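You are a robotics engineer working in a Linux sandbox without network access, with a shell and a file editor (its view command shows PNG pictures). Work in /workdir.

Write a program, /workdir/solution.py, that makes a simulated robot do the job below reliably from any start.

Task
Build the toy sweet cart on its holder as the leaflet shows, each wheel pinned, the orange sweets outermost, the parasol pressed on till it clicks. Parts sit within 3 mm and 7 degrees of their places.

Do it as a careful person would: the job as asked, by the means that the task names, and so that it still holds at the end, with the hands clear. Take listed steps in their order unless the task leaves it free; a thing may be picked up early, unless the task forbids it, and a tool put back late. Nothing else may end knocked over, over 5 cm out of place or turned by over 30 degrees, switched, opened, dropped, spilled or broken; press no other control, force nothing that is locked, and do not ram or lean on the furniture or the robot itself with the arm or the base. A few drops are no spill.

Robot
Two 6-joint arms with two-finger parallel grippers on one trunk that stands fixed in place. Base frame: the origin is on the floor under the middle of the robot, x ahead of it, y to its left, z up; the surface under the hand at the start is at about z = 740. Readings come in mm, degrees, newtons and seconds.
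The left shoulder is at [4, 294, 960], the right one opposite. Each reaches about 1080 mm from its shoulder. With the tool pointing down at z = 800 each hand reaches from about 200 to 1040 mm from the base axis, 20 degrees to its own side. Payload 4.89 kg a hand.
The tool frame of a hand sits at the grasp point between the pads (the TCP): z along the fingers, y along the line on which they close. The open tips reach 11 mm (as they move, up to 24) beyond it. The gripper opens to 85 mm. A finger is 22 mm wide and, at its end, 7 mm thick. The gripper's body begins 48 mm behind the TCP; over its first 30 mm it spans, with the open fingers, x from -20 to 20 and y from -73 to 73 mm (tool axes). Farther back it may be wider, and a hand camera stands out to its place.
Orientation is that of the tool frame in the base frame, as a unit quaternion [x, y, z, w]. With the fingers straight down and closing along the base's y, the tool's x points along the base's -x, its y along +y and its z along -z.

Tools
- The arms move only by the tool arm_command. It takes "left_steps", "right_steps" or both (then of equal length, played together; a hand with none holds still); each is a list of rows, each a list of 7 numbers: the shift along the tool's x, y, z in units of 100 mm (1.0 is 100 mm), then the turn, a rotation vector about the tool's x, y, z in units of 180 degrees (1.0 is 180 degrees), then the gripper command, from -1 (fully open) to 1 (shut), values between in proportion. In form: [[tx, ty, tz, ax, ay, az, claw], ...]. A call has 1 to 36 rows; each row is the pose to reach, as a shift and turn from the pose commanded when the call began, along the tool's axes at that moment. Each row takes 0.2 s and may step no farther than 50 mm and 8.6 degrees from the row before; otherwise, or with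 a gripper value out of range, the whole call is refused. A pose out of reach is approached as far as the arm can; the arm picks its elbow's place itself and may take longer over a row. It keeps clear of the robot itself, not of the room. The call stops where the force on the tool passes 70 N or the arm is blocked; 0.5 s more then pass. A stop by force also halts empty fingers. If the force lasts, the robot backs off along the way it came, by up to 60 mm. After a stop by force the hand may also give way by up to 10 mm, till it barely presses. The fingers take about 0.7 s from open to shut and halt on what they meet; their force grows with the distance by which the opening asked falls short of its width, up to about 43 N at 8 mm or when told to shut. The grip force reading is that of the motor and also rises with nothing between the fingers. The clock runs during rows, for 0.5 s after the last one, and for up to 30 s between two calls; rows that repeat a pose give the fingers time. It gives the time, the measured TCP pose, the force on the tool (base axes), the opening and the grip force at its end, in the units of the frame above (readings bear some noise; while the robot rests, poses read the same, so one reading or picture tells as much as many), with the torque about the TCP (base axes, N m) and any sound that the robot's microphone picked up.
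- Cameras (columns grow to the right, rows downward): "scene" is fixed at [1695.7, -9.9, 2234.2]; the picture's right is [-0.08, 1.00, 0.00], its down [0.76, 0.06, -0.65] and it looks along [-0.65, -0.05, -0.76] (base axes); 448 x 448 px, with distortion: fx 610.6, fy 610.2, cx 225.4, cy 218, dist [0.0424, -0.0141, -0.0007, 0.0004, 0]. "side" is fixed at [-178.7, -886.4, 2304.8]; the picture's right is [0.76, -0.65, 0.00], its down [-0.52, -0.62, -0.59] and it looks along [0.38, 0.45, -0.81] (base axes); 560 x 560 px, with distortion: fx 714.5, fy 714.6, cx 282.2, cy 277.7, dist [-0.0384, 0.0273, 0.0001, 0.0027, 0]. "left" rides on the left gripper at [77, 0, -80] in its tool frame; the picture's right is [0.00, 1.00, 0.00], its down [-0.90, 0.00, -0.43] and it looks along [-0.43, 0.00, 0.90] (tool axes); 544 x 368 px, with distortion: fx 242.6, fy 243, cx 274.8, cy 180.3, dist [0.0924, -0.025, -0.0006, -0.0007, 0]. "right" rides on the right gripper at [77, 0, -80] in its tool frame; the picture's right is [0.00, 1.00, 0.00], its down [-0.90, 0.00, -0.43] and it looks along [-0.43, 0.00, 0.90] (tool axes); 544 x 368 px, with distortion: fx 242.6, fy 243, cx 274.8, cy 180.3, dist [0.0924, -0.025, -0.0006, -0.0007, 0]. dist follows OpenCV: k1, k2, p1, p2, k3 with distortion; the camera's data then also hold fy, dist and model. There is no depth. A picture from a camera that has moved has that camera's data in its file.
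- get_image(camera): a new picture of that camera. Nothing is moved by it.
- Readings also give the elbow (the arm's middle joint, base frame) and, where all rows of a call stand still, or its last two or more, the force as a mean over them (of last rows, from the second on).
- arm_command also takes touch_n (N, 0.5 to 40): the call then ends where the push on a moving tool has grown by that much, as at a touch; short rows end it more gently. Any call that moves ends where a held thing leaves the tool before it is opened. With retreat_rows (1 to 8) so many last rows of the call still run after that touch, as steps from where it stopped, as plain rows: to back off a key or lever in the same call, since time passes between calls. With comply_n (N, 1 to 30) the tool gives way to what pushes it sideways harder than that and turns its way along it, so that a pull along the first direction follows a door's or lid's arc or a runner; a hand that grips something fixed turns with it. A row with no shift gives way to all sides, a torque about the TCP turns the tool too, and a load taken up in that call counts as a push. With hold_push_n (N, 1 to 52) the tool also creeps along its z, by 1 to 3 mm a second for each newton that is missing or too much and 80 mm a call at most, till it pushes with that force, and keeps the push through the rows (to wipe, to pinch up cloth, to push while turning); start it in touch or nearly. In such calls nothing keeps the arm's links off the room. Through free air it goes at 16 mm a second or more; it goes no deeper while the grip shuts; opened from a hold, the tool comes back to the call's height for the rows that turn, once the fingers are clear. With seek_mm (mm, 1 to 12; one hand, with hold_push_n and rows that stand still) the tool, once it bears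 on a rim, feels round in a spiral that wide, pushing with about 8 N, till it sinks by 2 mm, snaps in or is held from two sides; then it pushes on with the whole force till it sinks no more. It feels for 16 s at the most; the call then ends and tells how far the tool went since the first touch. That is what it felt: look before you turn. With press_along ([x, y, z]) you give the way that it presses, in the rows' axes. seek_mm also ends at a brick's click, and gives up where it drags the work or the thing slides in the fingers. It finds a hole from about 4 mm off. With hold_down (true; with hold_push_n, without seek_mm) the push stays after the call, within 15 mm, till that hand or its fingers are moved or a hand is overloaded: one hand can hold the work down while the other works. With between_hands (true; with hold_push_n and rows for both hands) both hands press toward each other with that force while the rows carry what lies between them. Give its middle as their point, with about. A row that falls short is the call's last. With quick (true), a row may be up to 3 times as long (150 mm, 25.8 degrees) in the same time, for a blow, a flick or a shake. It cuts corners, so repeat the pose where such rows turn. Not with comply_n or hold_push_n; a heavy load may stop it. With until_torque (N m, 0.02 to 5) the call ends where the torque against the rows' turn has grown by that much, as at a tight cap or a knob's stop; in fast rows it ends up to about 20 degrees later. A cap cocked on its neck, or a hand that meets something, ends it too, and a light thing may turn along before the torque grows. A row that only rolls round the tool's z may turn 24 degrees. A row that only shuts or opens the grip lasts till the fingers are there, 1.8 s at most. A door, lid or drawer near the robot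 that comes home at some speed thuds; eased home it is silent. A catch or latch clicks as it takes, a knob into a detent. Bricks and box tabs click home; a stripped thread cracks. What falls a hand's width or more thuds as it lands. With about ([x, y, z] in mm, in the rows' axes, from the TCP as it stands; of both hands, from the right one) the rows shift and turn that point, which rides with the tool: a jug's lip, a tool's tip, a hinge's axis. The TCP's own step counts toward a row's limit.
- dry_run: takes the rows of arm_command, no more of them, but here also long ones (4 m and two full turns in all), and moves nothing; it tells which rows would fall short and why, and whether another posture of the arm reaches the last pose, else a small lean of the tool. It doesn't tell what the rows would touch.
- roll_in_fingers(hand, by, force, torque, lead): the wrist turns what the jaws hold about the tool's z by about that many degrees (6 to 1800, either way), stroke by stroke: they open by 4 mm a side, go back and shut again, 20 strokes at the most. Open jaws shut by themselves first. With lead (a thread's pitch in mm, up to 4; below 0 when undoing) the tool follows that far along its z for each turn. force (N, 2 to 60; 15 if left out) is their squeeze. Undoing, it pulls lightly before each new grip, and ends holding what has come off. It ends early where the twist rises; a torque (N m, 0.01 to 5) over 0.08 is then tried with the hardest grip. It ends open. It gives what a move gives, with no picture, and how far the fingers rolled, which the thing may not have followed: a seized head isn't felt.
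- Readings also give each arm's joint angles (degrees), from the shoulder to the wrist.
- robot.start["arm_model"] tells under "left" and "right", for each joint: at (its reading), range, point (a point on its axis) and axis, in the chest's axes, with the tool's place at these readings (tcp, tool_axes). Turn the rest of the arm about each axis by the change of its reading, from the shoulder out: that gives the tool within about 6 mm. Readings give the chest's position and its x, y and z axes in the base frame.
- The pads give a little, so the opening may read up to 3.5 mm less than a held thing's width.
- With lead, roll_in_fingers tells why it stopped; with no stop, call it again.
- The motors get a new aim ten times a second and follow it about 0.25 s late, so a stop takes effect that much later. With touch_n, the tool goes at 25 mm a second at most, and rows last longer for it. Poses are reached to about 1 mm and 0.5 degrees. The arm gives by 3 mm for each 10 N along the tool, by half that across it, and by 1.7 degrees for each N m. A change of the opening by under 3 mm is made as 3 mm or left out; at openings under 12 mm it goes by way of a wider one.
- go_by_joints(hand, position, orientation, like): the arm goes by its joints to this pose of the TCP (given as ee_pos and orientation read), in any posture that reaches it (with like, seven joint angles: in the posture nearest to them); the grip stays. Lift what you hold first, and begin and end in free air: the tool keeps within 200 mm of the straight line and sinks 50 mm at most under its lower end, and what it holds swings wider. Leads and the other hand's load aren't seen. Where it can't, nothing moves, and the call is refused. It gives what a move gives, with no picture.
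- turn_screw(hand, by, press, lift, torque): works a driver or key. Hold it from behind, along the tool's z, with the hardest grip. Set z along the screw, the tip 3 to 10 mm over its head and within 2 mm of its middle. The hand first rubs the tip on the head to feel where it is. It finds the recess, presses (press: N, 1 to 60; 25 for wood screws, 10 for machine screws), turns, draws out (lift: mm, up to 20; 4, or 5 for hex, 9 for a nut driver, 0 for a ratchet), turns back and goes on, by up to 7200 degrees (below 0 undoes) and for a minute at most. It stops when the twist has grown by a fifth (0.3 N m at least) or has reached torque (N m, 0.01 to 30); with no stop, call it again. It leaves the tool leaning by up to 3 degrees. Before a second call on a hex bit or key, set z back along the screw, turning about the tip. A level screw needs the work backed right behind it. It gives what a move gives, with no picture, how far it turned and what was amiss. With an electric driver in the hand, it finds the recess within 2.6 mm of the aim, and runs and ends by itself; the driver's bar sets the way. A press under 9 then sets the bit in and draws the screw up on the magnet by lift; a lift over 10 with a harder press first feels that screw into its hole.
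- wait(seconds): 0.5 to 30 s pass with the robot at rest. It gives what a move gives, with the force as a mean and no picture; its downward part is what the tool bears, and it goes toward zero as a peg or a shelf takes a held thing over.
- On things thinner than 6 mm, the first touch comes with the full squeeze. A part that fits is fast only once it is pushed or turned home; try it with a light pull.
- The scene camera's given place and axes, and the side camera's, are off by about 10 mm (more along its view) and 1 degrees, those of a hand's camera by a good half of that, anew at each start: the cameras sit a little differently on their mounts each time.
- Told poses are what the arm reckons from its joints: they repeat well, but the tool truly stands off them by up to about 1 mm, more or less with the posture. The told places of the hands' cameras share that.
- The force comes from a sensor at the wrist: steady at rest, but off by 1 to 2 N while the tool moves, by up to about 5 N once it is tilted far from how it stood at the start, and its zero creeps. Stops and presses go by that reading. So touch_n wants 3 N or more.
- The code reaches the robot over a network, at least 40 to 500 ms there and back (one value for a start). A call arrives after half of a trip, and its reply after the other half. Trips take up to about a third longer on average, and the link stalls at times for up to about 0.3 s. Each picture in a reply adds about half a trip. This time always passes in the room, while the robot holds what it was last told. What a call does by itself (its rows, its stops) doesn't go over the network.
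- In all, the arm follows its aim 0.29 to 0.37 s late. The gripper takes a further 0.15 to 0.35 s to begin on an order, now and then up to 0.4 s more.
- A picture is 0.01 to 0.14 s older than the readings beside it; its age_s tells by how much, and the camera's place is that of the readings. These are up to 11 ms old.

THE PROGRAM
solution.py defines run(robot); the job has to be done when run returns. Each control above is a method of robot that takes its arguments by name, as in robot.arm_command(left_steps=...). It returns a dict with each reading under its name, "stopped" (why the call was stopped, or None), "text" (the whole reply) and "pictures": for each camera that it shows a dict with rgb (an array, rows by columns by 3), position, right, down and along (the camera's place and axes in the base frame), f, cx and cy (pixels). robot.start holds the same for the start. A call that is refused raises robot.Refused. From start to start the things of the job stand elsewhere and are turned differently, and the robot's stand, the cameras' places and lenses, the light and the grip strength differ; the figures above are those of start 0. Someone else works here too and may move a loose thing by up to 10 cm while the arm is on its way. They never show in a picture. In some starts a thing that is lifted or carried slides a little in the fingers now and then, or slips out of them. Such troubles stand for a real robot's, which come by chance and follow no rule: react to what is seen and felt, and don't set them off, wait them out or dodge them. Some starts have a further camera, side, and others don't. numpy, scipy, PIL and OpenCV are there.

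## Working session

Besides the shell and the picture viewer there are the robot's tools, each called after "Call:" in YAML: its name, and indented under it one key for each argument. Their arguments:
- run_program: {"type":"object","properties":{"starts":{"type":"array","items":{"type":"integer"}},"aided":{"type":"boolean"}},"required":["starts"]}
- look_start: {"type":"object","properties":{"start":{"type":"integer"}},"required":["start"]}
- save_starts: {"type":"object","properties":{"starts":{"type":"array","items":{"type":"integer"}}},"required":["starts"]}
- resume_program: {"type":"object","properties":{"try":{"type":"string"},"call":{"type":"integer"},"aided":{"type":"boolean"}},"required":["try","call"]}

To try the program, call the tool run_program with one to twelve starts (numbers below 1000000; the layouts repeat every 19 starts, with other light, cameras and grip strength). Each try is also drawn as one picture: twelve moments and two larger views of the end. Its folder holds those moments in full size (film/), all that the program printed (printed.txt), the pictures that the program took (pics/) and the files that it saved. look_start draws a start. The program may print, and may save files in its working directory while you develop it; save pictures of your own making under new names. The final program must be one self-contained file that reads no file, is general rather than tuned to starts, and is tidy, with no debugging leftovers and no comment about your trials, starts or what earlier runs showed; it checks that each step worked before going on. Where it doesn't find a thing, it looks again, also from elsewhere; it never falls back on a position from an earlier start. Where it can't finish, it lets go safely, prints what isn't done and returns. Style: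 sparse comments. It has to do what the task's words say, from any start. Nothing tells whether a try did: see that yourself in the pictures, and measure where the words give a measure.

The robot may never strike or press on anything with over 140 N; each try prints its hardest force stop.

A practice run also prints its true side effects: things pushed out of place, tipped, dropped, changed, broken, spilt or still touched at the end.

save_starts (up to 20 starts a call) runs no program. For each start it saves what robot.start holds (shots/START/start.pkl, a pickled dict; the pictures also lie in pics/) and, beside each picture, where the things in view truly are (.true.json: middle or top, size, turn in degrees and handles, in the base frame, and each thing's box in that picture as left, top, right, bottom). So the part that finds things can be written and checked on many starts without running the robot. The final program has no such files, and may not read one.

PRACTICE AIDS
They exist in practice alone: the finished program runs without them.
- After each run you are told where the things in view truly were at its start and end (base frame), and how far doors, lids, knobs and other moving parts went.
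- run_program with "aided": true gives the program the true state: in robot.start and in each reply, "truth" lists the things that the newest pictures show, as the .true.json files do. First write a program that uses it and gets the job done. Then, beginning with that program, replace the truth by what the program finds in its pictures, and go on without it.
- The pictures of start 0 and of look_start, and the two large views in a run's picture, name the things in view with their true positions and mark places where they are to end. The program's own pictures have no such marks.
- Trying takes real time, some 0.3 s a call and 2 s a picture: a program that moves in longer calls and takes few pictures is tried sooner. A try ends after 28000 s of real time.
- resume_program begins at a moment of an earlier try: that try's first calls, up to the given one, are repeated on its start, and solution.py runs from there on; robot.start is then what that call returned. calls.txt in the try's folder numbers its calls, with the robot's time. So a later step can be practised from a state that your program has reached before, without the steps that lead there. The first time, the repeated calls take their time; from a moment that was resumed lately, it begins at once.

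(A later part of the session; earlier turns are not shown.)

```bash
cd /workdir; cat src/a_geometry.py src/b_hand.py src/c_sight.py
```

```text
"""Builds the toy sweet cart: wheels, pins, short boards, sweets, long boards, pole, parasol.

Lengths are in mm. Poses are 4x4 matrices in the base frame unless a name says otherwise.
"""
import itertools
from contextlib import suppress
from functools import cache, partial

import cv2
import numpy as np
from scipy.optimize import least_squares
from scipy.spatial import ConvexHull, cKDTree
from scipy.spatial.transform import Rotation

X, Y, Z = np.eye(3)
inv = np.linalg.inv
norm = np.linalg.norm


# ---------------------------------------------------------------- geometry

def unit(v):
    v = np.asarray(v, float)
    return v / np.maximum(norm(v, axis=-1, keepdims=True), 1e-12)


def pose(position=(0, 0, 0), rotation=None):
    m = np.eye(4)
    m[:3, 3] = position
    if rotation is not None:
        m[:3, :3] = rotation
    return m


def shift(x=0.0, y=0.0, z=0.0):
    return pose((x, y, z))


def twist(d):
    """Pose from a shift (mm) and a rotation vector (degrees)."""
    return pose(d[:3], cv2.Rodrigues(np.radians(np.asarray(d[3:6], float)))[0])


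def untwist(m):
    return np.r_[m[:3, 3], Rotation.from_matrix(m[:3, :3]).as_rotvec(degrees=True)]


def turn(axis, degrees):
    return twist(np.r_[0, 0, 0, np.asarray(axis) * degrees])


def apply(m, points):
    return np.asarray(points, float) @ m[:3, :3].T + m[:3, 3]


def moved(m, offset):
    return pose(m[:3, 3] + offset, m[:3, :3])


def angle_between(a, b):
    return np.degrees(np.arccos(np.clip(unit(a) @ unit(b), -1, 1)))


def angle_of(m):
    return np.degrees(np.arccos(np.clip((np.trace(m[:3, :3]) - 1) / 2, -1, 1)))


def heading(v):
    return np.degrees(np.arctan2(v[1], v[0]))


def swing(a, b):
    """The least rotation that takes direction a to b."""
    axis = np.cross(a, b)
    if norm(axis) < 1e-9:
        axis = np.cross(a, X if abs(unit(a)[0]) < 0.9 else Y)
    return turn(unit(axis), angle_between(a, b))


def box(x0, x1, y0, y1, z0, z1):
    return np.array(list(itertools.product((x0, x1), (y0, y1), (z0, z1))), float)


def ring(radius, z=0.0, n=32):
    a = np.arange(n) * 2 * np.pi / n
    radius = radius * (1 + (np.pi / n) ** 2 / 3)
    return np.c_[radius * np.cos(a), radius * np.sin(a), np.full(n, float(z))]


def lathe(*profile, n=24):
    return np.vstack([ring(r, z, n) for r, z in profile])


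def rod(a, b, radius, n=10):
    a, b = np.asarray(a, float), np.asarray(b, float)
    return apply(moved(swing(Z, b - a), a), lathe((radius, 0), (radius, norm(b - a)), n=n))


def rectangle(x0, x1, y0, y1, z):
    return np.array([(x0, y0, z), (x1, y0, z), (x1, y1, z), (x0, y1, z)], float)


class Shape:
    """Convex painted solids, plus marks: closed outlines on them with a paint on their left."""

    def __init__(self, solids, marks=()):
        groups = [points for points, _ in list(solids) + list(marks)]
        ends = np.cumsum([len(g) for g in groups])
        spans = [np.arange(e - len(g), e) for g, e in zip(groups, ends)]
        self.points = np.vstack(groups)
        self.solids = spans[:len(solids)]
        self.paints = np.array([paint for _, paint in solids])
        self.marks = [(span, paint) for span, (_, paint) in zip(spans[len(solids):], marks)]
        self.hulls = [ConvexHull(points) for points, _ in solids]
        planes = [np.unique(h.equations.round(5), axis=0) for h in self.hulls]
        self.planes = np.vstack(planes)
        self.first_plane = np.cumsum([0] + [len(p) for p in planes[:-1]])
        self.middle = (self.points.min(0) + self.points.max(0)) / 2
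        self.radius = norm(self.points - self.middle, axis=1).max()
        cloud = np.random.default_rng(0).uniform(self.points.min(0), self.points.max(0), (1500, 3))
        self.core = cloud[self.distance(cloud) < -0.5][:300]
        self._skins = {}

    def entry(self, eye, targets):
        """For each ray and solid: where the ray enters (1 at its target), or inf."""
        slope = (targets - eye).astype(np.float32) @ self.planes[:, :3].T.astype(np.float32)
        height = (self.planes[:, :3] @ eye + self.planes[:, 3]).astype(np.float32)
        slope[np.abs(slope) < 1e-7] = 1e-7
        t = -height / slope
        enter = np.maximum.reduceat(np.where(slope < 0, t, 0), self.first_plane, axis=1)
        leave = np.minimum.reduceat(np.where(slope > 0, t, np.inf), self.first_plane, axis=1)
        return np.where(enter < leave, enter, np.inf)

    def distance(self, points):
        heights = points @ self.planes[:, :3].T + self.planes[:, 3]
        return np.maximum.reduceat(heights, self.first_plane, axis=1).min(1)

    def skin(self, spacing):
        """Points that cover the surface."""
        if spacing not in self._skins:
            found = []
            for hull in self.hulls:
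                for a, b, c in hull.points[hull.simplices]:
                    n = int(max(norm(b - a), norm(c - a), norm(c - b)) / spacing * 1.3) + 1
                    i, j = np.triu_indices(n + 1)
                    found.append(a + np.outer(i / n, b - a) + np.outer((n - j) / n, c - a))
            found = np.vstack(found)
            found = found[np.argsort(-norm(found - self.middle, axis=1))]
            self._skins[spacing] = found[np.unique(np.floor(found / spacing), axis=0, return_index=True)[1]]
        return self._skins[spacing]

    def outline(self, to_camera, view, spacing):
        """Samples along silhouettes and marks: end points, fractions, picture normals, paints."""
        q = apply(to_camera, self.points)
        uv = view.pixels(q)
        loops = [(span[cv2.convexHull(uv[span].astype(np.float32), returnPoints=False)[:, 0]], paint, k)
                 for k, (span, paint) in enumerate(zip(self.solids, self.paints)) if q[span, 2].min() > 15]
        loops += [(span[::-1], paint, -1) for span, paint in self.marks if q[span, 2].min() > 15]
        if not loops:
            return None
        i = np.concatenate([loop for loop, _, _ in loops])
        j = np.concatenate([np.roll(loop, -1) for loop, _, _ in loops])
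        paint, solid = (np.concatenate([np.full(len(loop[0]), loop[k]) for loop in loops]) for k in (1, 2))
        step = uv[j] - uv[i]
        length = np.minimum(norm(step, axis=1), 1500) + 1e-9
        total = np.cumsum(length)
        at = np.arange(spacing / 2, total[-1], spacing)
        k = np.searchsorted(total, at)
        t = 1 - (total[k] - at) / length[k]
        return i[k], j[k], t, unit(step[k] @ np.array([[0, -1], [1, 0]])), paint[k], solid[k]


# ---------------------------------------------------------------- the hands

TABLE = 740.0
WIDE = 85.0
SQUEEZE = 3.5
MOUNT = pose((76.8, 0, -79.95), np.c_[Y, unit((-0.9026, 0, -0.4305)), unit((-0.4305, 0, 0.9026))])
DOWNWARD = pose(rotation=np.diag([-1.0, 1, -1]))


class Trouble(Exception):
    """A step did not go as it should."""


def fingertip(opening):
    """How far the tips reach beyond the TCP."""
    return np.sqrt(57 ** 2 - (opening / 2 - 6) ** 2) - 33


class Gripper:
    """The links at one opening, as rounded bars in the tool frame; y is mirrored."""

    def __init__(self, opening):
        h, tip = opening / 2, fingertip(opening)
        drive = 0.58 - np.arcsin((h - 5.7) / 57.5)
        knuckle = 30.6 + 31.7 * np.cos(drive), -83.5 + 31.7 * np.sin(drive)
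        # x from and to, y and z of both ends, half width, rounding, margin
        links = np.array([
            (-11, 11, h + 3.5, tip, h + 3.5, tip - 37, 3.5, 0, 0),
            (-7.5, 7.5, h + 9, tip - 8, h + 9, tip - 38, 3.5, 0, 0),
            (-13.5, 13.5, h + 7.5, tip - 44.5, h + 25.5, tip - 51, 0, 6.5, 0),
            (-13.5, 13.5, h + 25.5, tip - 51, *knuckle, 0, 6.5, 1),
            (-19.5, 19.5, h + 7.5, tip - 44.5, 13.2, -77.5, 0, 6.5, 1),
            (-8, 8, *knuckle, 30.6, -83.5, 0, 8, 1),
            (-20, 20, 0, -57, 0, -100, 14, 8, 1),
            (-20, 20, 14, -57, 32, -83, 0, 9, 1),
            (-38, 38, 0, -96, 0, -150, 38, 0, 1),
            (-57, -20, 0, -81, 0, -124, 22, 0, 3),
            (20, 99, 0, -79, 0, -125, 17, 0, 4)], np.float32)
        self.x, self.half_x = links[:, :2].mean(1)[:, None], np.ptp(links[:, :2], axis=1)[:, None] / 2
        self.middle, span = (links[:, 2:4] + links[:, 4:6]) / 2, links[:, 4:6] - links[:, 2:4]
        self.half_length = norm(span, axis=1)[:, None] / 2
        self.along = span / self.half_length / 2
        self.across = self.along[:, ::-1] * np.float32((1, -1))
        self.half_width, self.rounding, self.margin = links[:, 6:7], links[:, 7:8], links[:, 8]
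        self.corners = np.stack([
            np.c_[self.x + a * self.half_x, self.middle + b * self.along * (self.half_length + self.rounding)
                  + c * self.across * (self.half_width + self.rounding)] for a, b, c in box(-1, 1, -1, 1, -1, 1)], 1)

    def distances(self, points):
        """From each link to the nearest of some points, given as three rows."""
        flat = np.stack([np.abs(points[1]), points[2]])
        along, across = (np.maximum(np.abs(axis @ flat - (axis * self.middle).sum(1)[:, None]) - half, 0)
                         for axis, half in ((self.along, self.half_length), (self.across, self.half_width)))
        beside = np.maximum(np.sqrt(along ** 2 + across ** 2) - self.rounding, 0)
        squares = beside ** 2 + np.maximum(np.abs(points[0] - self.x) - self.half_x, 0) ** 2
        return np.sqrt(squares.min(1, initial=1e4))


gripper = cache(Gripper)


class Hand:
    def __init__(self, robot, name):
        self.robot, self.name = robot, name
        self.side = 1 if name == "left" else -1
        model = robot.start["arm_model"][name]
        points, axes = np.array(model["point"], float), np.array(model["axis"], float)
        self.base = np.array(robot.start["chest position"]) + points[0]
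        self.upper = norm(np.cross(points[3] - points[1], axes[1]))
        self.fore = norm(np.cross(points[4] - points[3], axes[1]))
        self.offset = (points[5] - points[0]) @ axes[1]
        self.wrist = abs((points[6] - points[5]) @ axes[5])
        self.length = abs((model["tcp"] - points[5]) @ axes[6])
        self.limits = np.delete(np.array(model["range"], float), 2, axis=0)
        self.limits[2, 0] = 12
        self.limits[4] = (18, 158)
        self.last = None, None
        self.mount = MOUNT
        self.calibrated = False
        self.balance = None
        self.claw = -1.0
        self.clicked = False
        self.barred = []
        self.held, self.load, self.gripped, self.grasp = None, None, None, None
        self.read(robot.start)
        self.aim = self.tool

    def read(self, reply):
        self.tool = pose(reply[self.name + "_ee_pos"],
                         Rotation.from_quat(reply[self.name + "_orientation"]).as_matrix())
        self.opening = float(np.clip(reply[self.name + "_opening"], 0, WIDE))
        self.force = np.array(reply[self.name + "_contact_force"], float)
        self.squeeze = reply[self.name + "_finger_force"]
        self.clicked |= any(sound in reply.get("text", "").partition("heard:")[2] for sound in ("snap", "click"))

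    def posture(self, tool):
        """Joint angles and the chain of points from the wrist to the elbow, or None."""
        if tool.tobytes() != self.last[0]:
            self.last = tool.tobytes(), self.solve(tool)
        return self.last[1]

    def solve(self, tool):
        centre = tool[:3, 3] - self.length * tool[:3, 2] - self.base
        out = np.hypot(centre[0], centre[1])
        if out < abs(self.offset) + 90:
            return None
        yaw = np.arctan2(centre[1], centre[0]) - np.arcsin(self.offset / out)
        ahead, across = np.array([np.cos(yaw), np.sin(yaw), 0]), np.array([-np.sin(yaw), np.cos(yaw), 0])
        pitch = np.arctan2(-tool[:3, 2] @ ahead, -tool[2, 2])
        link = np.cos(pitch) * ahead - np.sin(pitch) * Z
        end = centre - self.wrist * link
        r, h = end @ ahead, end[2]
        bend = (r * r + h * h - self.upper ** 2 - self.fore ** 2) / (2 * self.upper * self.fore)
        if abs(bend) > 1:
            return None
        bend = np.arccos(bend)
        lift = np.arctan2(r, h) - np.arctan2(self.fore * np.sin(bend), self.upper + self.fore * np.cos(bend))
        angles = np.degrees([-self.side * yaw, lift, bend, lift + bend - pitch,
                             np.arccos(np.clip(-self.side * tool[:3, 2] @ across, -1, 1)),
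                             np.arctan2(-self.side * tool[:3, 1] @ link, -tool[:3, 0] @ link)])
        elbow = self.upper * (np.sin(lift) * ahead + np.cos(lift) * Z)
        chain = np.array([centre + 55 * tool[:3, 2], centre, end, end - self.offset * across, elbow])
        return angles, chain + self.base

    def spare(self, tool):
        """The degrees left to the nearest limit of a joint."""
        found = self.posture(tool)
        if found is None:
            return -90.0
        left = np.ptp(self.limits, axis=1) / 2 - np.abs(found[0] - self.limits.mean(1))
        return (left * (1, 1, 0.5, 1, 1, 1)).min()

    def reaches(self, tool, spare=4):
        if self.spare(tool) <= spare:
            return False
        wrist = self.posture(tool)[1][:4] * (1, self.side, 1)
        if wrist[:, 0].min() < 400:
            plate = norm(np.maximum(wrist[:, ::2] - (160, 800), 0), axis=1)
            shoulders = norm(wrist[:, None] - [(60, 420, 900), (100, -400, 960), (200, -315, 960)], axis=2)
            if plate.min() < 70 or shoulders.min() < 165:
                return False
        return not any(norm(tool[:3, 3] - p[:3, 3]) < 30 and angle_of(inv(p) @ tool) < 12 for p in self.barred)

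    def line(self, start, end, step=45.0, degrees=8.0):
        """Poses on a straight line, with the last joint turning evenly; None if out of reach."""
        first, last = self.posture(start), self.posture(end)
        if first is None or last is None:
            return None
        lean = untwist(swing(start[:3, 2], end[:3, 2]))
        count = int(max(norm(end[:3, 3] - start[:3, 3]) / step, angle_of(inv(start) @ end) / degrees)) + 1
        while count < 150:
            poses = []
            for t in np.arange(1, count + 1) / count:
                p = pose(start[:3, 3] * (1 - t) + end[:3, 3] * t, (twist(lean * t) @ start)[:3, :3])
                found = self.posture(p)
                if found is None:
                    return None
                poses.append(p @ turn(Z, self.side * (found[0][5] - first[0][5] * (1 - t) - last[0][5] * t)))
            most = max(angle_of(inv(a) @ b) for a, b in zip([start] + poses, poses))
            if most <= degrees:
                return poses if all(self.reaches(p, 0) for p in poses) else None
            count = max(count + 1, int(count * most / degrees))
        return None

    def rows(self, poses):
        rows, last = [], np.zeros(3)
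        for p in poses:
            step = untwist(inv(self.aim) @ p)
            last = min((step[3:] + k * unit(step[3:]) for k in (0, -360, 360)), key=lambda r: norm(r - last))
            rows.append([*map(float, step[:3] / 100), *map(float, last / 180), self.claw])
        return {self.name + "_steps": rows}

    def rehearse(self, poses):
        """Asks the robot whether its own body is in the way, and bars the last pose if so."""
        if "meet" in self.robot.dry_run(**self.rows(poses[::-(len(poses) // 30 + 1)][::-1]))["text"]:
            self.barred.append(poses[-1])
            raise Trouble("the robot is in its own way")

    def command(self, poses, **options):
        """Runs one row for each pose. True if the call was stopped."""
        try:
            reply = self.robot.arm_command(**self.rows(poses), **options)
        except self.robot.Refused as refusal:
            raise Trouble(f"a move was refused: {refusal}") from None
        self.read(reply)
        stopped, short = bool(reply["stopped"]), "out of reach" in reply["text"]
        # Rows count from the commanded pose, which the readings scatter about.
        self.aim = poses[-1] @ twist(untwist(inv(poses[-1]) @ self.tool) * 0.35)
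        if stopped or norm(self.tool[:3, 3] - poses[-1][:3, 3]) > 6:
            self.aim = self.tool
        if short and norm(self.tool[:3, 3] - poses[-1][:3, 3]) > 2:
            self.barred.append(poses[-1])
            raise Trouble("the arm fell short")
        return stopped

    def follow(self, poses, **options):
        while poses:
            count = next((k for k, p in enumerate(poses) if k == 34 or angle_of(inv(self.aim) @ p) > 160), len(poses))
            if self.command(poses[:count] + poses[-1:] * (count == len(poses)), **options):
                return True
            poses = poses[count:]
        return False

    def move(self, *corners, pace=20.0, **options):
        """Goes straight from corner to corner. True if it was stopped."""
        poses = []
        for a, b in zip((self.aim,) + corners, corners):
            step = untwist(inv(a) @ b)
            count = int(max(norm(step[:3]) / pace, norm(step[3:]) / 6)) + 1
            poses += poses[-1:] + [a @ twist(step * k / count) for k in range(1, count + 1)]
        return self.follow(poses, **options)

    def set_opening(self, opening):
        self.claw = float(np.clip(1 - 2 * opening / WIDE, -1, 1))

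    def grip(self, opening):
        self.set_opening(opening)
        self.command([self.aim] * 2)

    def holds(self):
        return self.held is not None and self.squeeze > 6 and self.opening > self.grasp.width - SQUEEZE + 0.6

    def picture(self):
        view = View(self.robot.get_image(camera=self.name)["pictures"][self.name], self)
        self.tool = view.tool
        return view


# ---------------------------------------------------------------- pictures

# Hue band in degrees and saturation band.
BANDS = {
    "striped": (-62, 70, 0.3, 1.0), "red": (-10, 7, 0.45, 1.0), "orange": (9, 22, 0.68, 1.0),
    "brown": (12, 31, 0.28, 0.9), "wood": (27, 52, 0.2, 0.64), "brass": (34, 60, 0.56, 1.0),
    "green": (90, 155, 0.35, 1.0), "blue": (203, 235, 0.42, 1.0)}


def ramp(x, zero, one):
    return np.clip((x - zero) / (one - zero), 0, 1)


def likeness(hsv, paint):
    """How well colours fit a paint, 0 to 1. Brightness is in units of the table's."""
    hue, saturation, value = hsv[..., 0], hsv[..., 1], hsv[..., 2]
    best = 0
    for name in paint.split("+"):
        if name == "white":
            like = ramp(saturation, 0.3, 0.2) * ramp(value, 1.15, 1.7)
        elif name == "plaster":
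            like = ramp(saturation, 0.33, 0.23) * ramp(value, 0.5, 0.9)
        elif name == "table":
            like = ramp(saturation, 0.35, 0.25) * ramp(value, 2.0, 1.6)
        else:
            low, high, pale, full = BANDS[name]
            off = np.abs((hue - (low + high) / 2 + 180) % 360 - 180) - (high - low) / 2
            like = (ramp(off, 4, -1) * ramp(saturation, pale - 0.1, pale + 0.02)
                    * ramp(saturation, full + 0.08, full) * ramp(value, 0.15, 0.35))
        best = np.maximum(best, like)
    return best


def to_hsv(rgb):
    return cv2.cvtColor(np.ascontiguousarray(rgb, np.float32), cv2.COLOR_RGB2HSV)


class View:
    """An undistorted, colour-balanced picture of a hand's camera."""

    def __init__(self, picture, hand):
        self.hand, self.opening = hand, hand.opening
        self.f, self.centre = picture["f"], np.array([picture["cx"], picture["cy"]])
        self.size = picture["rgb"].shape[1::-1]
        self.lens = np.array([[self.f, 0, self.centre[0]], [0, self.f, self.centre[1]], [0, 0, 1]])
        told = self.lens.copy()
        told[1, 1] = picture.get("fy", self.f)
        maps = cv2.initUndistortRectifyMap(told, np.array(picture.get("dist", [0.0] * 5)), None, self.lens,
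                                           self.size, cv2.CV_32FC1)
        rgb = cv2.remap(picture["rgb"], *maps, cv2.INTER_CUBIC).astype(np.float32)
        self.frame = cv2.erode(cv2.remap(np.ones(rgb.shape[:2], np.uint8), *maps, cv2.INTER_NEAREST),
                               np.ones((7, 7)), borderValue=0)
        u, _, v = np.linalg.svd(np.c_[picture["right"], picture["down"], picture["along"]])
        self.tool = pose(picture["position"], u @ v) @ inv(MOUNT)
        self.mask_fingers()
        grey = rgb[::3, ::3][self.free[::3, ::3]]
        grey = grey[np.ptp(grey, axis=1) < 0.35 * grey.max(1)]
        grey = grey[grey[:, 1] <= 1.8 * np.percentile(grey[:, 1], 25)] if len(grey) > 100 else np.full((1, 3), 60.0)
        grey = np.maximum(np.median(grey, axis=0), 5)
        if hand.balance is None:
            hand.balance = np.array([0.97, 1, 1.03]) * grey[1] / grey
        top = rgb.max(2, keepdims=True)
        glare = 1 + 0.7 * ramp(top, 200, 255)
        rgb = (rgb * hand.balance / grey[1]).astype(np.float32)
        top = rgb.max(2, keepdims=True)
        self.rgb = np.maximum(top - (top - rgb) * glare, 0)
        self.maps = {}

    @property
    def pose(self):
        return self.tool @ self.hand.mount

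    def mask_fingers(self):
        fingers = np.zeros(self.frame.shape, np.uint8)
        for corners, mirror in itertools.product(Gripper(self.opening + 1).corners[:8], (1, -1)):
            self.paint_over(fingers, apply(inv(self.hand.mount), corners * (1, mirror, 1)))
        grown = 5 if self.hand.calibrated else 45
        self.free = self.frame > cv2.dilate(fingers, np.ones((grown, grown)))

    def paint_over(self, image, points):
        if points[:, 2].max() > 15:
            cv2.fillConvexPoly(image, cv2.convexHull(self.pixels(points).round().astype(np.int32)), 1)

    def pixels(self, points):
        return points[:, :2] / np.maximum(points[:, 2:], 5) * self.f + self.centre

    def shows(self, uv):
        ok = (uv > 0).all(1) & (uv < np.array(self.size) - 1).all(1)
        ok[ok] = self.free[uv[ok, 1].astype(int), uv[ok, 0].astype(int)]
        return ok

    def like(self, paint):
        if paint not in self.maps:
            hsv = to_hsv(cv2.GaussianBlur(self.rgb, (0, 0), 0.6))
            like = likeness(hsv, paint)
            if paint == "plaster":
                ground = cv2.morphologyEx(cv2.blur(hsv[..., 2], (7, 7)), cv2.MORPH_OPEN, np.ones((61, 61)))
                like *= ramp(hsv[..., 2] / (ground + 0.05), 1.25, 1.7)
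            self.maps[paint] = (like * 255).astype(np.uint8)
        return self.maps[paint] / np.float32(255)

    def sample(self, uv):
        uv = uv.astype(np.float32)
        return cv2.remap(self.rgb, uv[..., 0], uv[..., 1], cv2.INTER_LINEAR)

    def hiders(self, shape, place, others):
        """Those of the other things that may stand in front of this one."""
        eye = self.pose[:3, 3]
        to = apply(place, shape.middle) - eye
        found = []
        for other in others:
            past = other.centre - eye
            spread = np.arcsin(np.minimum([shape.radius / norm(to), other.shape.radius / norm(past)], 1)).sum()
            if norm(past) - other.shape.radius < norm(to) + shape.radius \
                    and angle_between(to, past) < np.degrees(spread):
                found.append(other)
        return found

    def share_seen(self, shape, place, others):
        points = apply(place, shape.core[:24])
        q = apply(inv(self.pose), points)
        ok = (q[:, 2] > 30) & self.shows(self.pixels(q))
        for other in self.hiders(shape, place, others) if ok.any() else ():
            back = inv(other.place)
            ok &= ~(other.shape.entry(apply(back, self.pose[:3, 3]), apply(back, points)) < 1).any(1)
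        return ok.mean()

    def edges(self, shape, place, reach, hiders=(), spacing=None):
        """Looks across the shape's outline for its edges.

        Returns points, their gradients (pixels per mm), the edges' offsets and their strengths.
        """
        camera = self.pose
        to_camera = inv(camera) @ place
        size = shape.radius / max(norm(apply(to_camera, shape.middle)), 30) * self.f
        outline = shape.outline(to_camera, self, spacing or float(np.clip(size / 14, 1.5, 4)))
        if outline is None:
            return None
        i, j, t, normal, paint, solid = outline
        points = shape.points[i] + (shape.points[j] - shape.points[i]) * t[:, None]
        q = apply(to_camera, points)
        uv = self.pixels(q)
        ok = self.shows(uv + 2 * normal) & self.shows(uv - 2 * normal)
        points, q, uv, normal, paint, solid = (a[ok] for a in (points, q, uv, normal, paint, solid))
        if len(q) < 4:
            return None
        beside = q + np.c_[normal, np.zeros(len(q))] * q[:, 2:] / self.f * (solid >= 0)[:, None]
        before = 1 - 1.2 / norm(q, axis=1)[:, None]
        back = inv(to_camera)
        entry = shape.entry(back[:3, 3], apply(back, beside))
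        hidden = (entry < before) | (np.isfinite(entry) & (shape.paints == paint[:, None]) & (solid >= 0)[:, None])
        ok = ~(hidden & (np.arange(entry.shape[1]) != solid[:, None])).any(1)
        for other in hiders:
            back = inv(other.place) @ camera
            if ok.any():
                ok[ok] = ~(other.shape.entry(back[:3, 3], apply(back, beside[ok])) < before[ok]).any(1)
        points, q, uv, normal, paint, solid = (a[ok] for a in (points, q, uv, normal, paint, solid))
        if len(q) < 4:
            return None
        steps = np.arange(-reach - 2, reach + 2.01, 0.5)
        line = uv[:, None] + steps[None, :, None] * normal[:, None]
        along = normal[:, None, ::-1] * (0.6, -0.6)
        colours = (self.sample(line + along) + self.sample(line - along)) / 2
        hsv, like = to_hsv(colours), np.zeros(colours.shape[:2])
        for name in set(paint):
            like[paint == name] = likeness(hsv[paint == name], name)
        metal = paint == "brass"
        colours[metal] *= 3 / (norm(colours[metal], axis=2, keepdims=True) + 1)
        slope = norm(colours[:, 4:] - colours[:, :-4], axis=2)
        contrast = slope[:, 1:-1] / (norm(colours[:, 5:-1] + colours[:, 1:-5], axis=2) / 2 + 0.7)
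        same = like[:, 6:] * (solid >= 0)[:, None] * np.where(
            (paint == "plaster")[:, None], 1.5 * ramp(hsv[:, 6:, 2] / (hsv[:, :-6, 2] + 0.01), 0.75, 1), 1)
        strength = (np.minimum(contrast / 0.22, 1) * np.maximum(like[:, :-6], like[:, 1:-5]) * (1 - 0.6 * same)
                    * (slope[:, 1:-1] >= slope[:, :-2]) * (slope[:, 1:-1] > slope[:, 2:]))
        steps = steps[3:-3]
        k = (strength * (1 + contrast) * np.exp(-0.7 * (steps / reach) ** 2)).argmax(1)
        n = np.arange(len(k))
        a, b, c = slope[n, k], slope[n, k + 1], slope[n, k + 2]
        offset = steps[k] + np.clip(0.25 * (a - c) / np.minimum(a - 2 * b + c, -1e-6), -0.25, 0.25)
        gradient = np.c_[normal, -(normal * q[:, :2]).sum(1) / q[:, 2]] * self.f / q[:, 2:]
        return apply(place, points), gradient @ camera[:3, :3].T, offset, strength[n, k]


class Fit:
    """The place of a shape that agrees best with some views.

    The shape may shift and turn about the axes of the frame by about the given spreads (mm, degrees).
    """

    def __init__(self, shape, place, views, spreads, reaches=(5, 3, 2, 1.5), frame=None, others=()):
        self.shape, self.start, self.place = shape, place, place
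        self.frame = pose(apply(place, shape.middle)) if frame is None else frame
        self.prior = np.diag(1 / np.square(np.array(spreads, float)))
        self.change = np.zeros(6)
        self.views = [(v, v.hiders(shape, place, others)) for v in views]
        self.refine(reaches)

    def refine(self, reaches):
        for reach in reaches:
            rows, offsets, weights, good, seen = [np.zeros((0, 6))], [[]], [[]], [], []
            for view, hiders in self.views:
                found = view.edges(self.shape, self.place, reach, hiders)
                if found is None:
                    continue
                points, gradient, offset, strength = found
                points, gradient = apply(inv(self.frame), points) - self.change[:3], gradient @ self.frame[:3, :3]
                rows.append(np.c_[gradient, np.radians(np.cross(points, gradient))])
                offsets.append(offset)
                weights.append(strength * min(1, 60 / len(offset)))
                good.append((np.minimum(strength * 1.5, 1) * ramp(np.abs(offset), 1.8, 0.9)).sum())
                seen.append(len(offset))
            rows, offsets, weights = np.vstack(rows), np.concatenate(offsets), np.concatenate(weights)
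            step, scale = np.zeros(6), max(reach / 3, 0.5)
            for widen in (3, 1.5, 1, 1):
                w = weights / (1 + ((offsets - rows @ step) / (scale * widen)) ** 2) / scale ** 2
                self.information = (rows.T * w) @ rows
                step = np.linalg.solve(self.information + self.prior, rows.T @ (w * offsets) - self.prior @ self.change)
            self.change += step
            self.place = self.frame @ twist(self.change) @ inv(self.frame) @ self.start
            self.seen = sum(seen)
            self.score = sum(good) / (self.seen + 5)
        return self


def view_pose(target, distance, azimuth, elevation):
    """A tool pose from which the camera sees the target ahead, clear of the fingers."""
    tool = turn(Z, azimuth) @ turn(Y, elevation - 76) @ DOWNWARD
    ray = turn(Z, azimuth)[:3, :3] @ (np.cos(np.radians(elevation)), 0, -np.sin(np.radians(elevation)))
    return moved(tool, target - distance * ray - (tool @ MOUNT)[:3, 3])
```

```bash
cd /workdir; cat src/d_models.py src/e_world.py
```

```text
# ---------------------------------------------------------------- the things

CELL = 2.0
DECK = 78.9
AXLE = (58.0, 55.0)
PIN_HOLE = 85.5


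def hole(radius, x, y, z, n=24):
    return ring(radius, z, n)[::-1] + (x, y, 0)


def slot(x, y, half_x, half_y, z):
    return rectangle(x - half_x, x + half_x, y - half_y, y + half_y, z)[::-1]


def chassis_shape():
    solids = [(box(-102, 102, -46, 46, 66, DECK), "brown"), (lathe((11.5, DECK), (11.5, 93)), "brass"),
              (box(-48, 48, -36, 36, 0, 66), "wood"), (rod((131, -32, 85), (131, 32, 85), 3), "brass"),
              (box(-8, 8, -54, 54, 0, 5), "table+white")]
    marks = [(rectangle(-102, 102, -46, 46, DECK), "brown")]
    for s in (-1, 1):
        x = s * AXLE[0]
        solids += [(box(x - 8.7, x + 8.7, -55, 55, 46, 66), "brown"),
                   (rod((102, s * 32, 72), (131, s * 32, 85), 3), "brass")]
        marks += [(slot(0, s * 37, 74.75, 5.1, DECK), "brown"), (slot(s * 92, 0, 5.1, 28.7, DECK), "brown"),
                  (hole(12.6, s * 30, 0, DECK), "brown"), (hole(12.6, s * 64, 0, DECK), "brown")]
        for side in (-1, 1):
            axle = shift(x, 0, AXLE[1]) @ turn(X, -90 * side)
            solids.append((apply(axle, lathe((6, 55), (6, 93), (4, 96), n=16)), "wood"))
            mouth = hole(2.5, 0, 0, 0, 12)
            mouth[:, 2] = np.sqrt(36 - mouth[:, 0] ** 2)
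            marks.append((mouth + (x, side * PIN_HOLE, AXLE[1]), "wood"))
    return Shape(solids, marks)


def board_shape(scallops, length, paint):
    solids, marks = [], []
    u = np.linspace(-1, 1, 7)
    half = length / scallops / 2
    profile = np.r_[np.c_[u * half, 32.2 - 3 * u ** 2], [(-half, 0), (half, 0)]]
    for x in np.arange(1 - scallops, scallops, 2) * half:
        solids.append((np.vstack([np.insert(profile + (x, 0), 1, y, axis=1) for y in (-4.5, 4.5)]), paint))
        marks += [(apply(shift(x, s * 4.5, 22) @ turn(X, -90 * s), ring(3.55, 0, 10)), "brass") for s in (-1, 1)]
    return Shape(solids, marks)


def sweet_shape(paint):
    bulb = lathe((11.6, 7), (14.35, 11), (15.1, 16), (14.4, 21), (11.35, 28), (5, 35), n=20)
    return Shape([(lathe((11.55, 0), (11.55, 7), n=20), "plaster"), (bulb, paint),
                  (lathe((5, 35), (1, 42.5), n=10), paint)])


def rack_shape(half_x, half_y, top, cuts):
    return Shape([(box(-half_x, half_x, -half_y, half_y, 0, top), "wood")],
                 [(loop, "wood") for loop in [rectangle(-half_x, half_x, -half_y, half_y, top)] + cuts])


class Rest:
    """A way to lie on the table, with a level section by which it is looked for."""

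    def __init__(self, shape, place, height, paint, period):
        self.place, self.height, self.paint, self.period = place, height, paint, period
        self.yaws = np.arange(0, period, np.clip(300 / shape.radius, 3, 20)) if period else np.zeros(1)
        rim = min(8 + shape.radius / 12, 18)
        span = np.arange(-int(shape.radius), int(shape.radius) + 1) * CELL
        xy = np.stack(np.meshgrid(span, span), -1).reshape(-1, 2)
        inside = xy[shape.distance(apply(inv(place), np.c_[xy, np.full(len(xy), height)])) < 0]
        self.middle = inside[norm(inside - inside.mean(0), axis=1).argmin()]
        self.section = inside - self.middle
        half = int((norm(self.section, axis=1).max() + rim) / CELL)
        span = np.arange(-half, half + 1) * CELL
        gap = cKDTree(self.section).query(np.stack(np.meshgrid(span, span), -1), distance_upper_bound=rim)[0]
        inside, outside = gap < 0.1, (gap > 4) & (gap < rim)
        self.template = (inside / inside.sum() - 0.7 * outside / outside.sum()).astype(np.float32)


class Kind:
    def __init__(self, name, count, shape, rests, round_=False, spacing=4):
        self.name, self.count, self.shape, self.round = name, count, shape, round_
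        self.rests = [Rest(shape, *rest) for rest in rests]
        self.turns = [turn(Z, a) for a in range(0, 360, 15 if round_ else 180)]
        self.skin = shape.skin(spacing)


class Thing:
    def __init__(self, kind, place):
        self.kind, self.shape, self.place = kind, kind.shape, place
        self.seat = None
        self.failures, self.asides = [], 0

    @property
    def centre(self):
        return apply(self.place, self.shape.middle)


def lying(height, tilt=90):
    return shift(z=height) @ turn(Y, -tilt)


def board_kind(name, scallops, length, paint):
    return Kind(name, 2, board_shape(scallops, length, paint),
                [(pose(), 26, paint, 180), (shift(z=4.5) @ turn(X, 90), 7, paint + "+brass", 360)])


def sweet_kind(name, paint):
    return Kind(name, 2, sweet_shape(paint), [(pose(), 24, paint, 0), (lying(15.1), 20, paint, 360)], True)


CHASSIS = Kind("chassis", 1, chassis_shape(), [(pose(), DECK - 1, "brown+brass", 360)])
LEAFLET = Kind("leaflet", 1, Shape([(apply(turn(Y, 28.8), box(0, 2, -210, 210, 1, 305)), "white"),
                                    (box(0, 240, -210, 210, 0, 2), "white")]), [(pose(), 1, "white", 360)], spacing=12)
BOTTLE = Kind("bottle", 1, Shape([(lathe((36, 0), (36, 190)), "blue"), (lathe((34, 190), (34, 265)), "table")]),
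              [(pose(), 30, "blue", 0)], True, 14)
PAINT_BOX = Kind("paint box", 1, Shape([(box(-67, 67, -82, 82, 0, 14), "white")]),
                 [(pose(), 10, "white+red+orange+brass+green+blue", 180)], spacing=14)
SMALL_RACK = Kind("small rack", 2, rack_shape(34, 72, 23, [slot(0, y, 23.6, 6.4, 23) for y in (-5, 48)]
                                              + [hole(2.5, x, -52, 23, 8) for x in (-19, 19)]),
                  [(pose(), 22, "wood", 360)], spacing=6)
BIG_RACK = Kind("big rack", 1, rack_shape(60, 85, 16, [slot(x, 0, 5.1, 74.75, 16) for x in (0, 45)]
                                          + [slot(-45, y, 5.1, 28.7, 16) for y in (-44, 44)]),
                [(pose(), 15, "wood+green+blue", 360)], spacing=6)
BLOCK = Kind("block", 1, rack_shape(28.2, 28.2, 28.8, []), [(pose(), 25, "wood+brass", 90)], spacing=6)
WHEEL = Kind("wheel", 4, Shape([(lathe((28, -6), (28, 6), n=36), "red"), (lathe((11, -11), (11, 11), n=16), "brass")],
                               [(ring(23, 6)[::-1], "red"), (ring(23, -6), "red")]),
             [(lying(28), 50, "red", 180), (shift(z=11), 15, "red+brass+blue", 0)], True)
PIN = Kind("pin", 4, Shape([(lathe((5.9, 0), (5.9, 15.2), (4, 17.2), n=16), "brass"),
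                            (lathe((1, -13.5), (2.2, -10), (2.2, 0), n=8), "brass")]),
           [(lying(6), 6, "brass", 360), (shift(z=17.2) @ turn(X, 180), 12, "brass", 0)], True)
SHORT = board_kind("short board", 3, 56, "blue")
LONG = board_kind("long board", 8, 148, "green")
ORANGE, WHITE = sweet_kind("orange sweet", "orange"), sweet_kind("white sweet", "plaster")
POLE_LENGTH = 112.0
POLE = Kind("pole", 1, Shape([(lathe((6, 0), (6, POLE_LENGTH), n=16), "wood+brown"),
                              (lathe((3.6, POLE_LENGTH), (3.6, POLE_LENGTH + 8), n=12), "wood+brown")]),
            [(lying(6), 6, "wood", 360)], True)
PARASOL = Kind("parasol", 1, Shape([(lathe((50, 0), (50, 2), (9, 22), n=40), "striped"),
                                    (lathe((7.8, 22), (7.8, 36.4), (1.5, 42), n=16), "brass")]),
               [(pose(), 1, "striped", 0)], True)
WHEEL.turns += [turn(X, 180) @ t for t in WHEEL.turns]
BYSTANDERS = (LEAFLET, BOTTLE, PAINT_BOX)
FIXTURES = BYSTANDERS + (BIG_RACK, SMALL_RACK, BLOCK)
PARTS = (PARASOL, POLE, WHEEL, LONG, SHORT, ORANGE, WHITE, PIN)

# Where a part may stand in a rack.
NESTS = {
    (SMALL_RACK, WHEEL): [shift(0, y, 38) @ turn(Z, 90) @ lying(0) for y in (-5, 48)],
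    (SMALL_RACK, PIN): [shift(x, -52, 23) for x in (-19, 19)],
    (BIG_RACK, LONG): [shift(x, 0, 9) @ turn(Z, 90) for x in (-45, 0, 45)],
    (BIG_RACK, SHORT): [shift(x, y, 9) @ turn(Z, 90) for x in (-45, 45) for y in (-44, 44)],
    (BLOCK, POLE): [shift(z=8)]}


# ---------------------------------------------------------------- finding things

CORNER = np.array([260.0, -860.0])
GRID = (500, 860)
ON_TABLE = (30, 30, 0.3, 0.2, 0.2, 30)


def plan_view(view, image, height):
    """The picture as it falls on a level plane, fading with distance and slant; rows run along y."""
    cells = np.array([[CELL, 0, CORNER[0]], [0, CELL, CORNER[1]], [0, 0, TABLE + height], [0, 0, 1]])
    to_picture = view.lens @ (inv(view.pose) @ cells)[:3]
    plan = cv2.warpPerspective(image, to_picture, GRID, flags=cv2.INTER_LINEAR | cv2.WARP_INVERSE_MAP)
    depth = to_picture[2, 2] + to_picture[2, 0] * np.arange(GRID[0]) + to_picture[2, 1] * np.arange(GRID[1])[:, None]
    steepness = (view.pose[2, 3] - TABLE - height) / np.maximum(depth, 150) ** 2
    return plan * ((depth > 30) & (depth < 700)) * np.clip(steepness * 400, 0.2, 1)


def fused_plan(views, paint, height, known):
    """How much each cell of a level plane looks like the paint, and whether it was seen."""
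    total, weights = np.zeros((2, *GRID[::-1]), np.float32)
    for view in views:
        cover, to_camera = np.zeros(view.free.shape, np.uint8), inv(view.pose)
        for thing in known:
            points = apply(thing.place, thing.shape.points)
            above = points[:, 2] > TABLE + height - 3
            points[:, 2] = np.maximum(points[:, 2], TABLE + height - 3)
            points = apply(to_camera, points)
            for span in thing.shape.solids:
                if above[span].any():
                    view.paint_over(cover, points[span])
        open_ = (view.free & (cover == 0)).astype(np.float32)
        total += plan_view(view, view.like(paint) * open_, height)
        weights += plan_view(view, open_, height)
    return total / np.maximum(weights, 0.05), weights > 0.05


def on_table(chassis, xy, margin=8):
    xy = xy - chassis.place[:2, 3]
    return (np.abs(xy[..., 0] - 125) < 350 - margin) & (np.abs(xy[..., 1]) < 700 - margin)


def guesses(rest, views, known):
    """How well and where the rest's section covers its paint, the best first; either way round."""
    plan, seen = fused_plan(views, rest.paint, rest.height, known)
    for chassis in (t for t in known if t.kind is CHASSIS):
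        seen &= on_table(chassis, CORNER + np.stack(np.meshgrid(*map(np.arange, GRID)), -1) * CELL)
    x, y, width, height = cv2.boundingRect((seen & (cv2.blur(plan, (3, 3)) > 0.3)).astype(np.uint8))
    if width == 0:
        return
    half = len(rest.template) // 2
    plan = np.pad(np.where(seen, plan ** 2, np.float32(0.3)), half, constant_values=0.3)
    plan = plan[y:y + height + 2 * half, x:x + width + 2 * half]
    scores, yaws = np.zeros((height, width), np.float32), np.zeros((height, width))
    for yaw in rest.yaws:
        template = cv2.warpAffine(rest.template, cv2.getRotationMatrix2D((half, half), -yaw, 1), rest.template.shape)
        score = cv2.matchTemplate(plan, template, cv2.TM_CCORR)
        yaws[score > scores] = yaw
        scores = np.maximum(score, scores)
    while scores.max() > 0.1:
        _, cover, _, cell = cv2.minMaxLoc(scores)
        spot = turn(Z, yaws[cell[::-1]])
        cv2.fillConvexPoly(scores, cv2.convexHull(np.int32(rest.section @ spot[:2, :2].T / CELL + cell)), 0)
        cv2.circle(scores, cell, 5, 0, -1)
        spot = moved(spot, (*(CORNER + np.add(cell, (x, y)) * CELL), TABLE))
        yield [(cover, spot @ turn(Z, flip) @ shift(*-rest.middle) @ rest.place)
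               for flip in (0, 180)[:1 + (rest.period == 360)]]


def best_views(shape, place, views, others, most=6):
    middle = apply(place, shape.middle)
    worth = [v.share_seen(shape, place, others) / max(norm(v.pose[:3, 3] - middle), 150) for v in views]
    return [views[k] for k in np.argsort(worth)[::-1][:most] if worth[k] > 0.2 / 600]


def overlap(a, b):
    """The share of the smaller thing that lies within the other."""
    if norm(a.centre - b.centre) > a.shape.radius + b.shape.radius:
        return 0
    a, b = sorted((a, b), key=lambda t: t.shape.radius)
    return (b.shape.distance(apply(inv(b.place) @ a.place, a.shape.core)) < 0).mean()


def nested(holder, part):
    return (holder.kind, part.kind) in NESTS or (part.kind, holder.kind) in NESTS


def has_room(thing, others, most):
    return all(overlap(thing, other) < most for other in others if not nested(other, thing))


def search(kind, views, known, wanted, least):
    """Up to so many things of a kind that are not among the known ones."""
    if not views:
        return []
    places = [(0.6, t.place @ nest) for t in known for nest in NESTS.get((t.kind, kind), ())]
    for rest in kind.rests:
        free = (pair for pair in itertools.islice(guesses(rest, views, known), 25)
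                if has_room(Thing(kind, pair[0][1]), known, 0.4))
        places += sum(itertools.islice(free, 2 * wanted + 2), [])
    fits = []
    for cover, place in places:
        fit = Fit(kind.shape, place, best_views(kind.shape, place, views, known), ON_TABLE,
                  (8, 5, 3) if kind.shape.radius > 40 else (4, 3), others=known)
        if fit.score > 0.2 and fit.refine((2, 1.5)).score > 0.35 and norm(fit.change[:2]) < 25:
            fits.append((fit.score + cover / 2 - 2 / np.sqrt(fit.seen), fit))
    found = []
    for worth, fit in sorted(fits, key=lambda pair: -pair[0]):
        thing = Thing(kind, fit.place)
        thing.score = worth  #dbg
        if len(found) < wanted and worth > least and has_room(thing, known + found, 0.05):
            found.append(thing)
    return found


def find_chassis(views):
    fits = [Fit(CHASSIS.shape, place, [view], (30, 30, 8, 1, 1, 20), (9, 7, 5, 3, 2, 1.5, 1.5))
            for view in views for pair in itertools.islice(guesses(CHASSIS.rests[0], [view], []), 3) for _, place in pair]
    best = max(fits, key=lambda fit: fit.score * min(fit.seen, 200), default=None)
    return Thing(CHASSIS, best.place) if best and best.score > 0.55 and best.seen > 100 else None


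def calibrate(hand, views, chassis):
    """Finds how the camera sits on the hand from views of the chassis. True if they agree."""
    sights, x, rough = [], np.zeros(12), chassis.place
    spreads = np.array([6, 6, 10, 0.8, 0.8, 0.8, 30, 30, 0.6, 0.08, 0.08, 10])
    frame = pose(chassis.centre)
    level = shift(*rough[:2, 3], TABLE) @ turn(Z, heading(rough[:3, 0]))

    def misfit(x):
        mount, place = MOUNT @ twist(x[:6]), level @ twist(x[6:])
        return np.concatenate([x / spreads] + [weight @ untwist(inv(frame) @ view.tool @ mount @ seen @ inv(place) @ frame)
                                               for view, seen, weight in sights])

    for view in views:
        best = None
        for dx, dy in itertools.product((0, -9, 9), repeat=2):
            fit = Fit(chassis.shape, moved(chassis.place, (dx, dy, 0)), [view], (20, 20, 20, 2, 2, 3), (7, 5, 3, 2, 1.5, 1.5))
            best = fit if best is None or fit.score > best.score else best
            if best.score > 0.8:
                break
        if best.score > 0.6 and best.seen > 150:
            doubt = inv(best.information + best.prior) + np.diag(np.square([0.25] * 3 + [0.08] * 3))
            sights.append((view, inv(view.pose) @ best.place, np.linalg.cholesky(inv(doubt)).T))
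            x = least_squares(misfit, x, loss="soft_l1", f_scale=2).x
            hand.mount, chassis.place = MOUNT @ twist(x[:6]), level @ twist(x[6:])
    hand.calibrated = len(sights) >= 5 and np.abs(misfit(x)[12:]).mean() < 2
    hand.dbg = x, np.abs(misfit(x)[12:]).mean(), np.abs(misfit(x)[12:]).max(), len(sights)  #dbg
    return hand.calibrated
```

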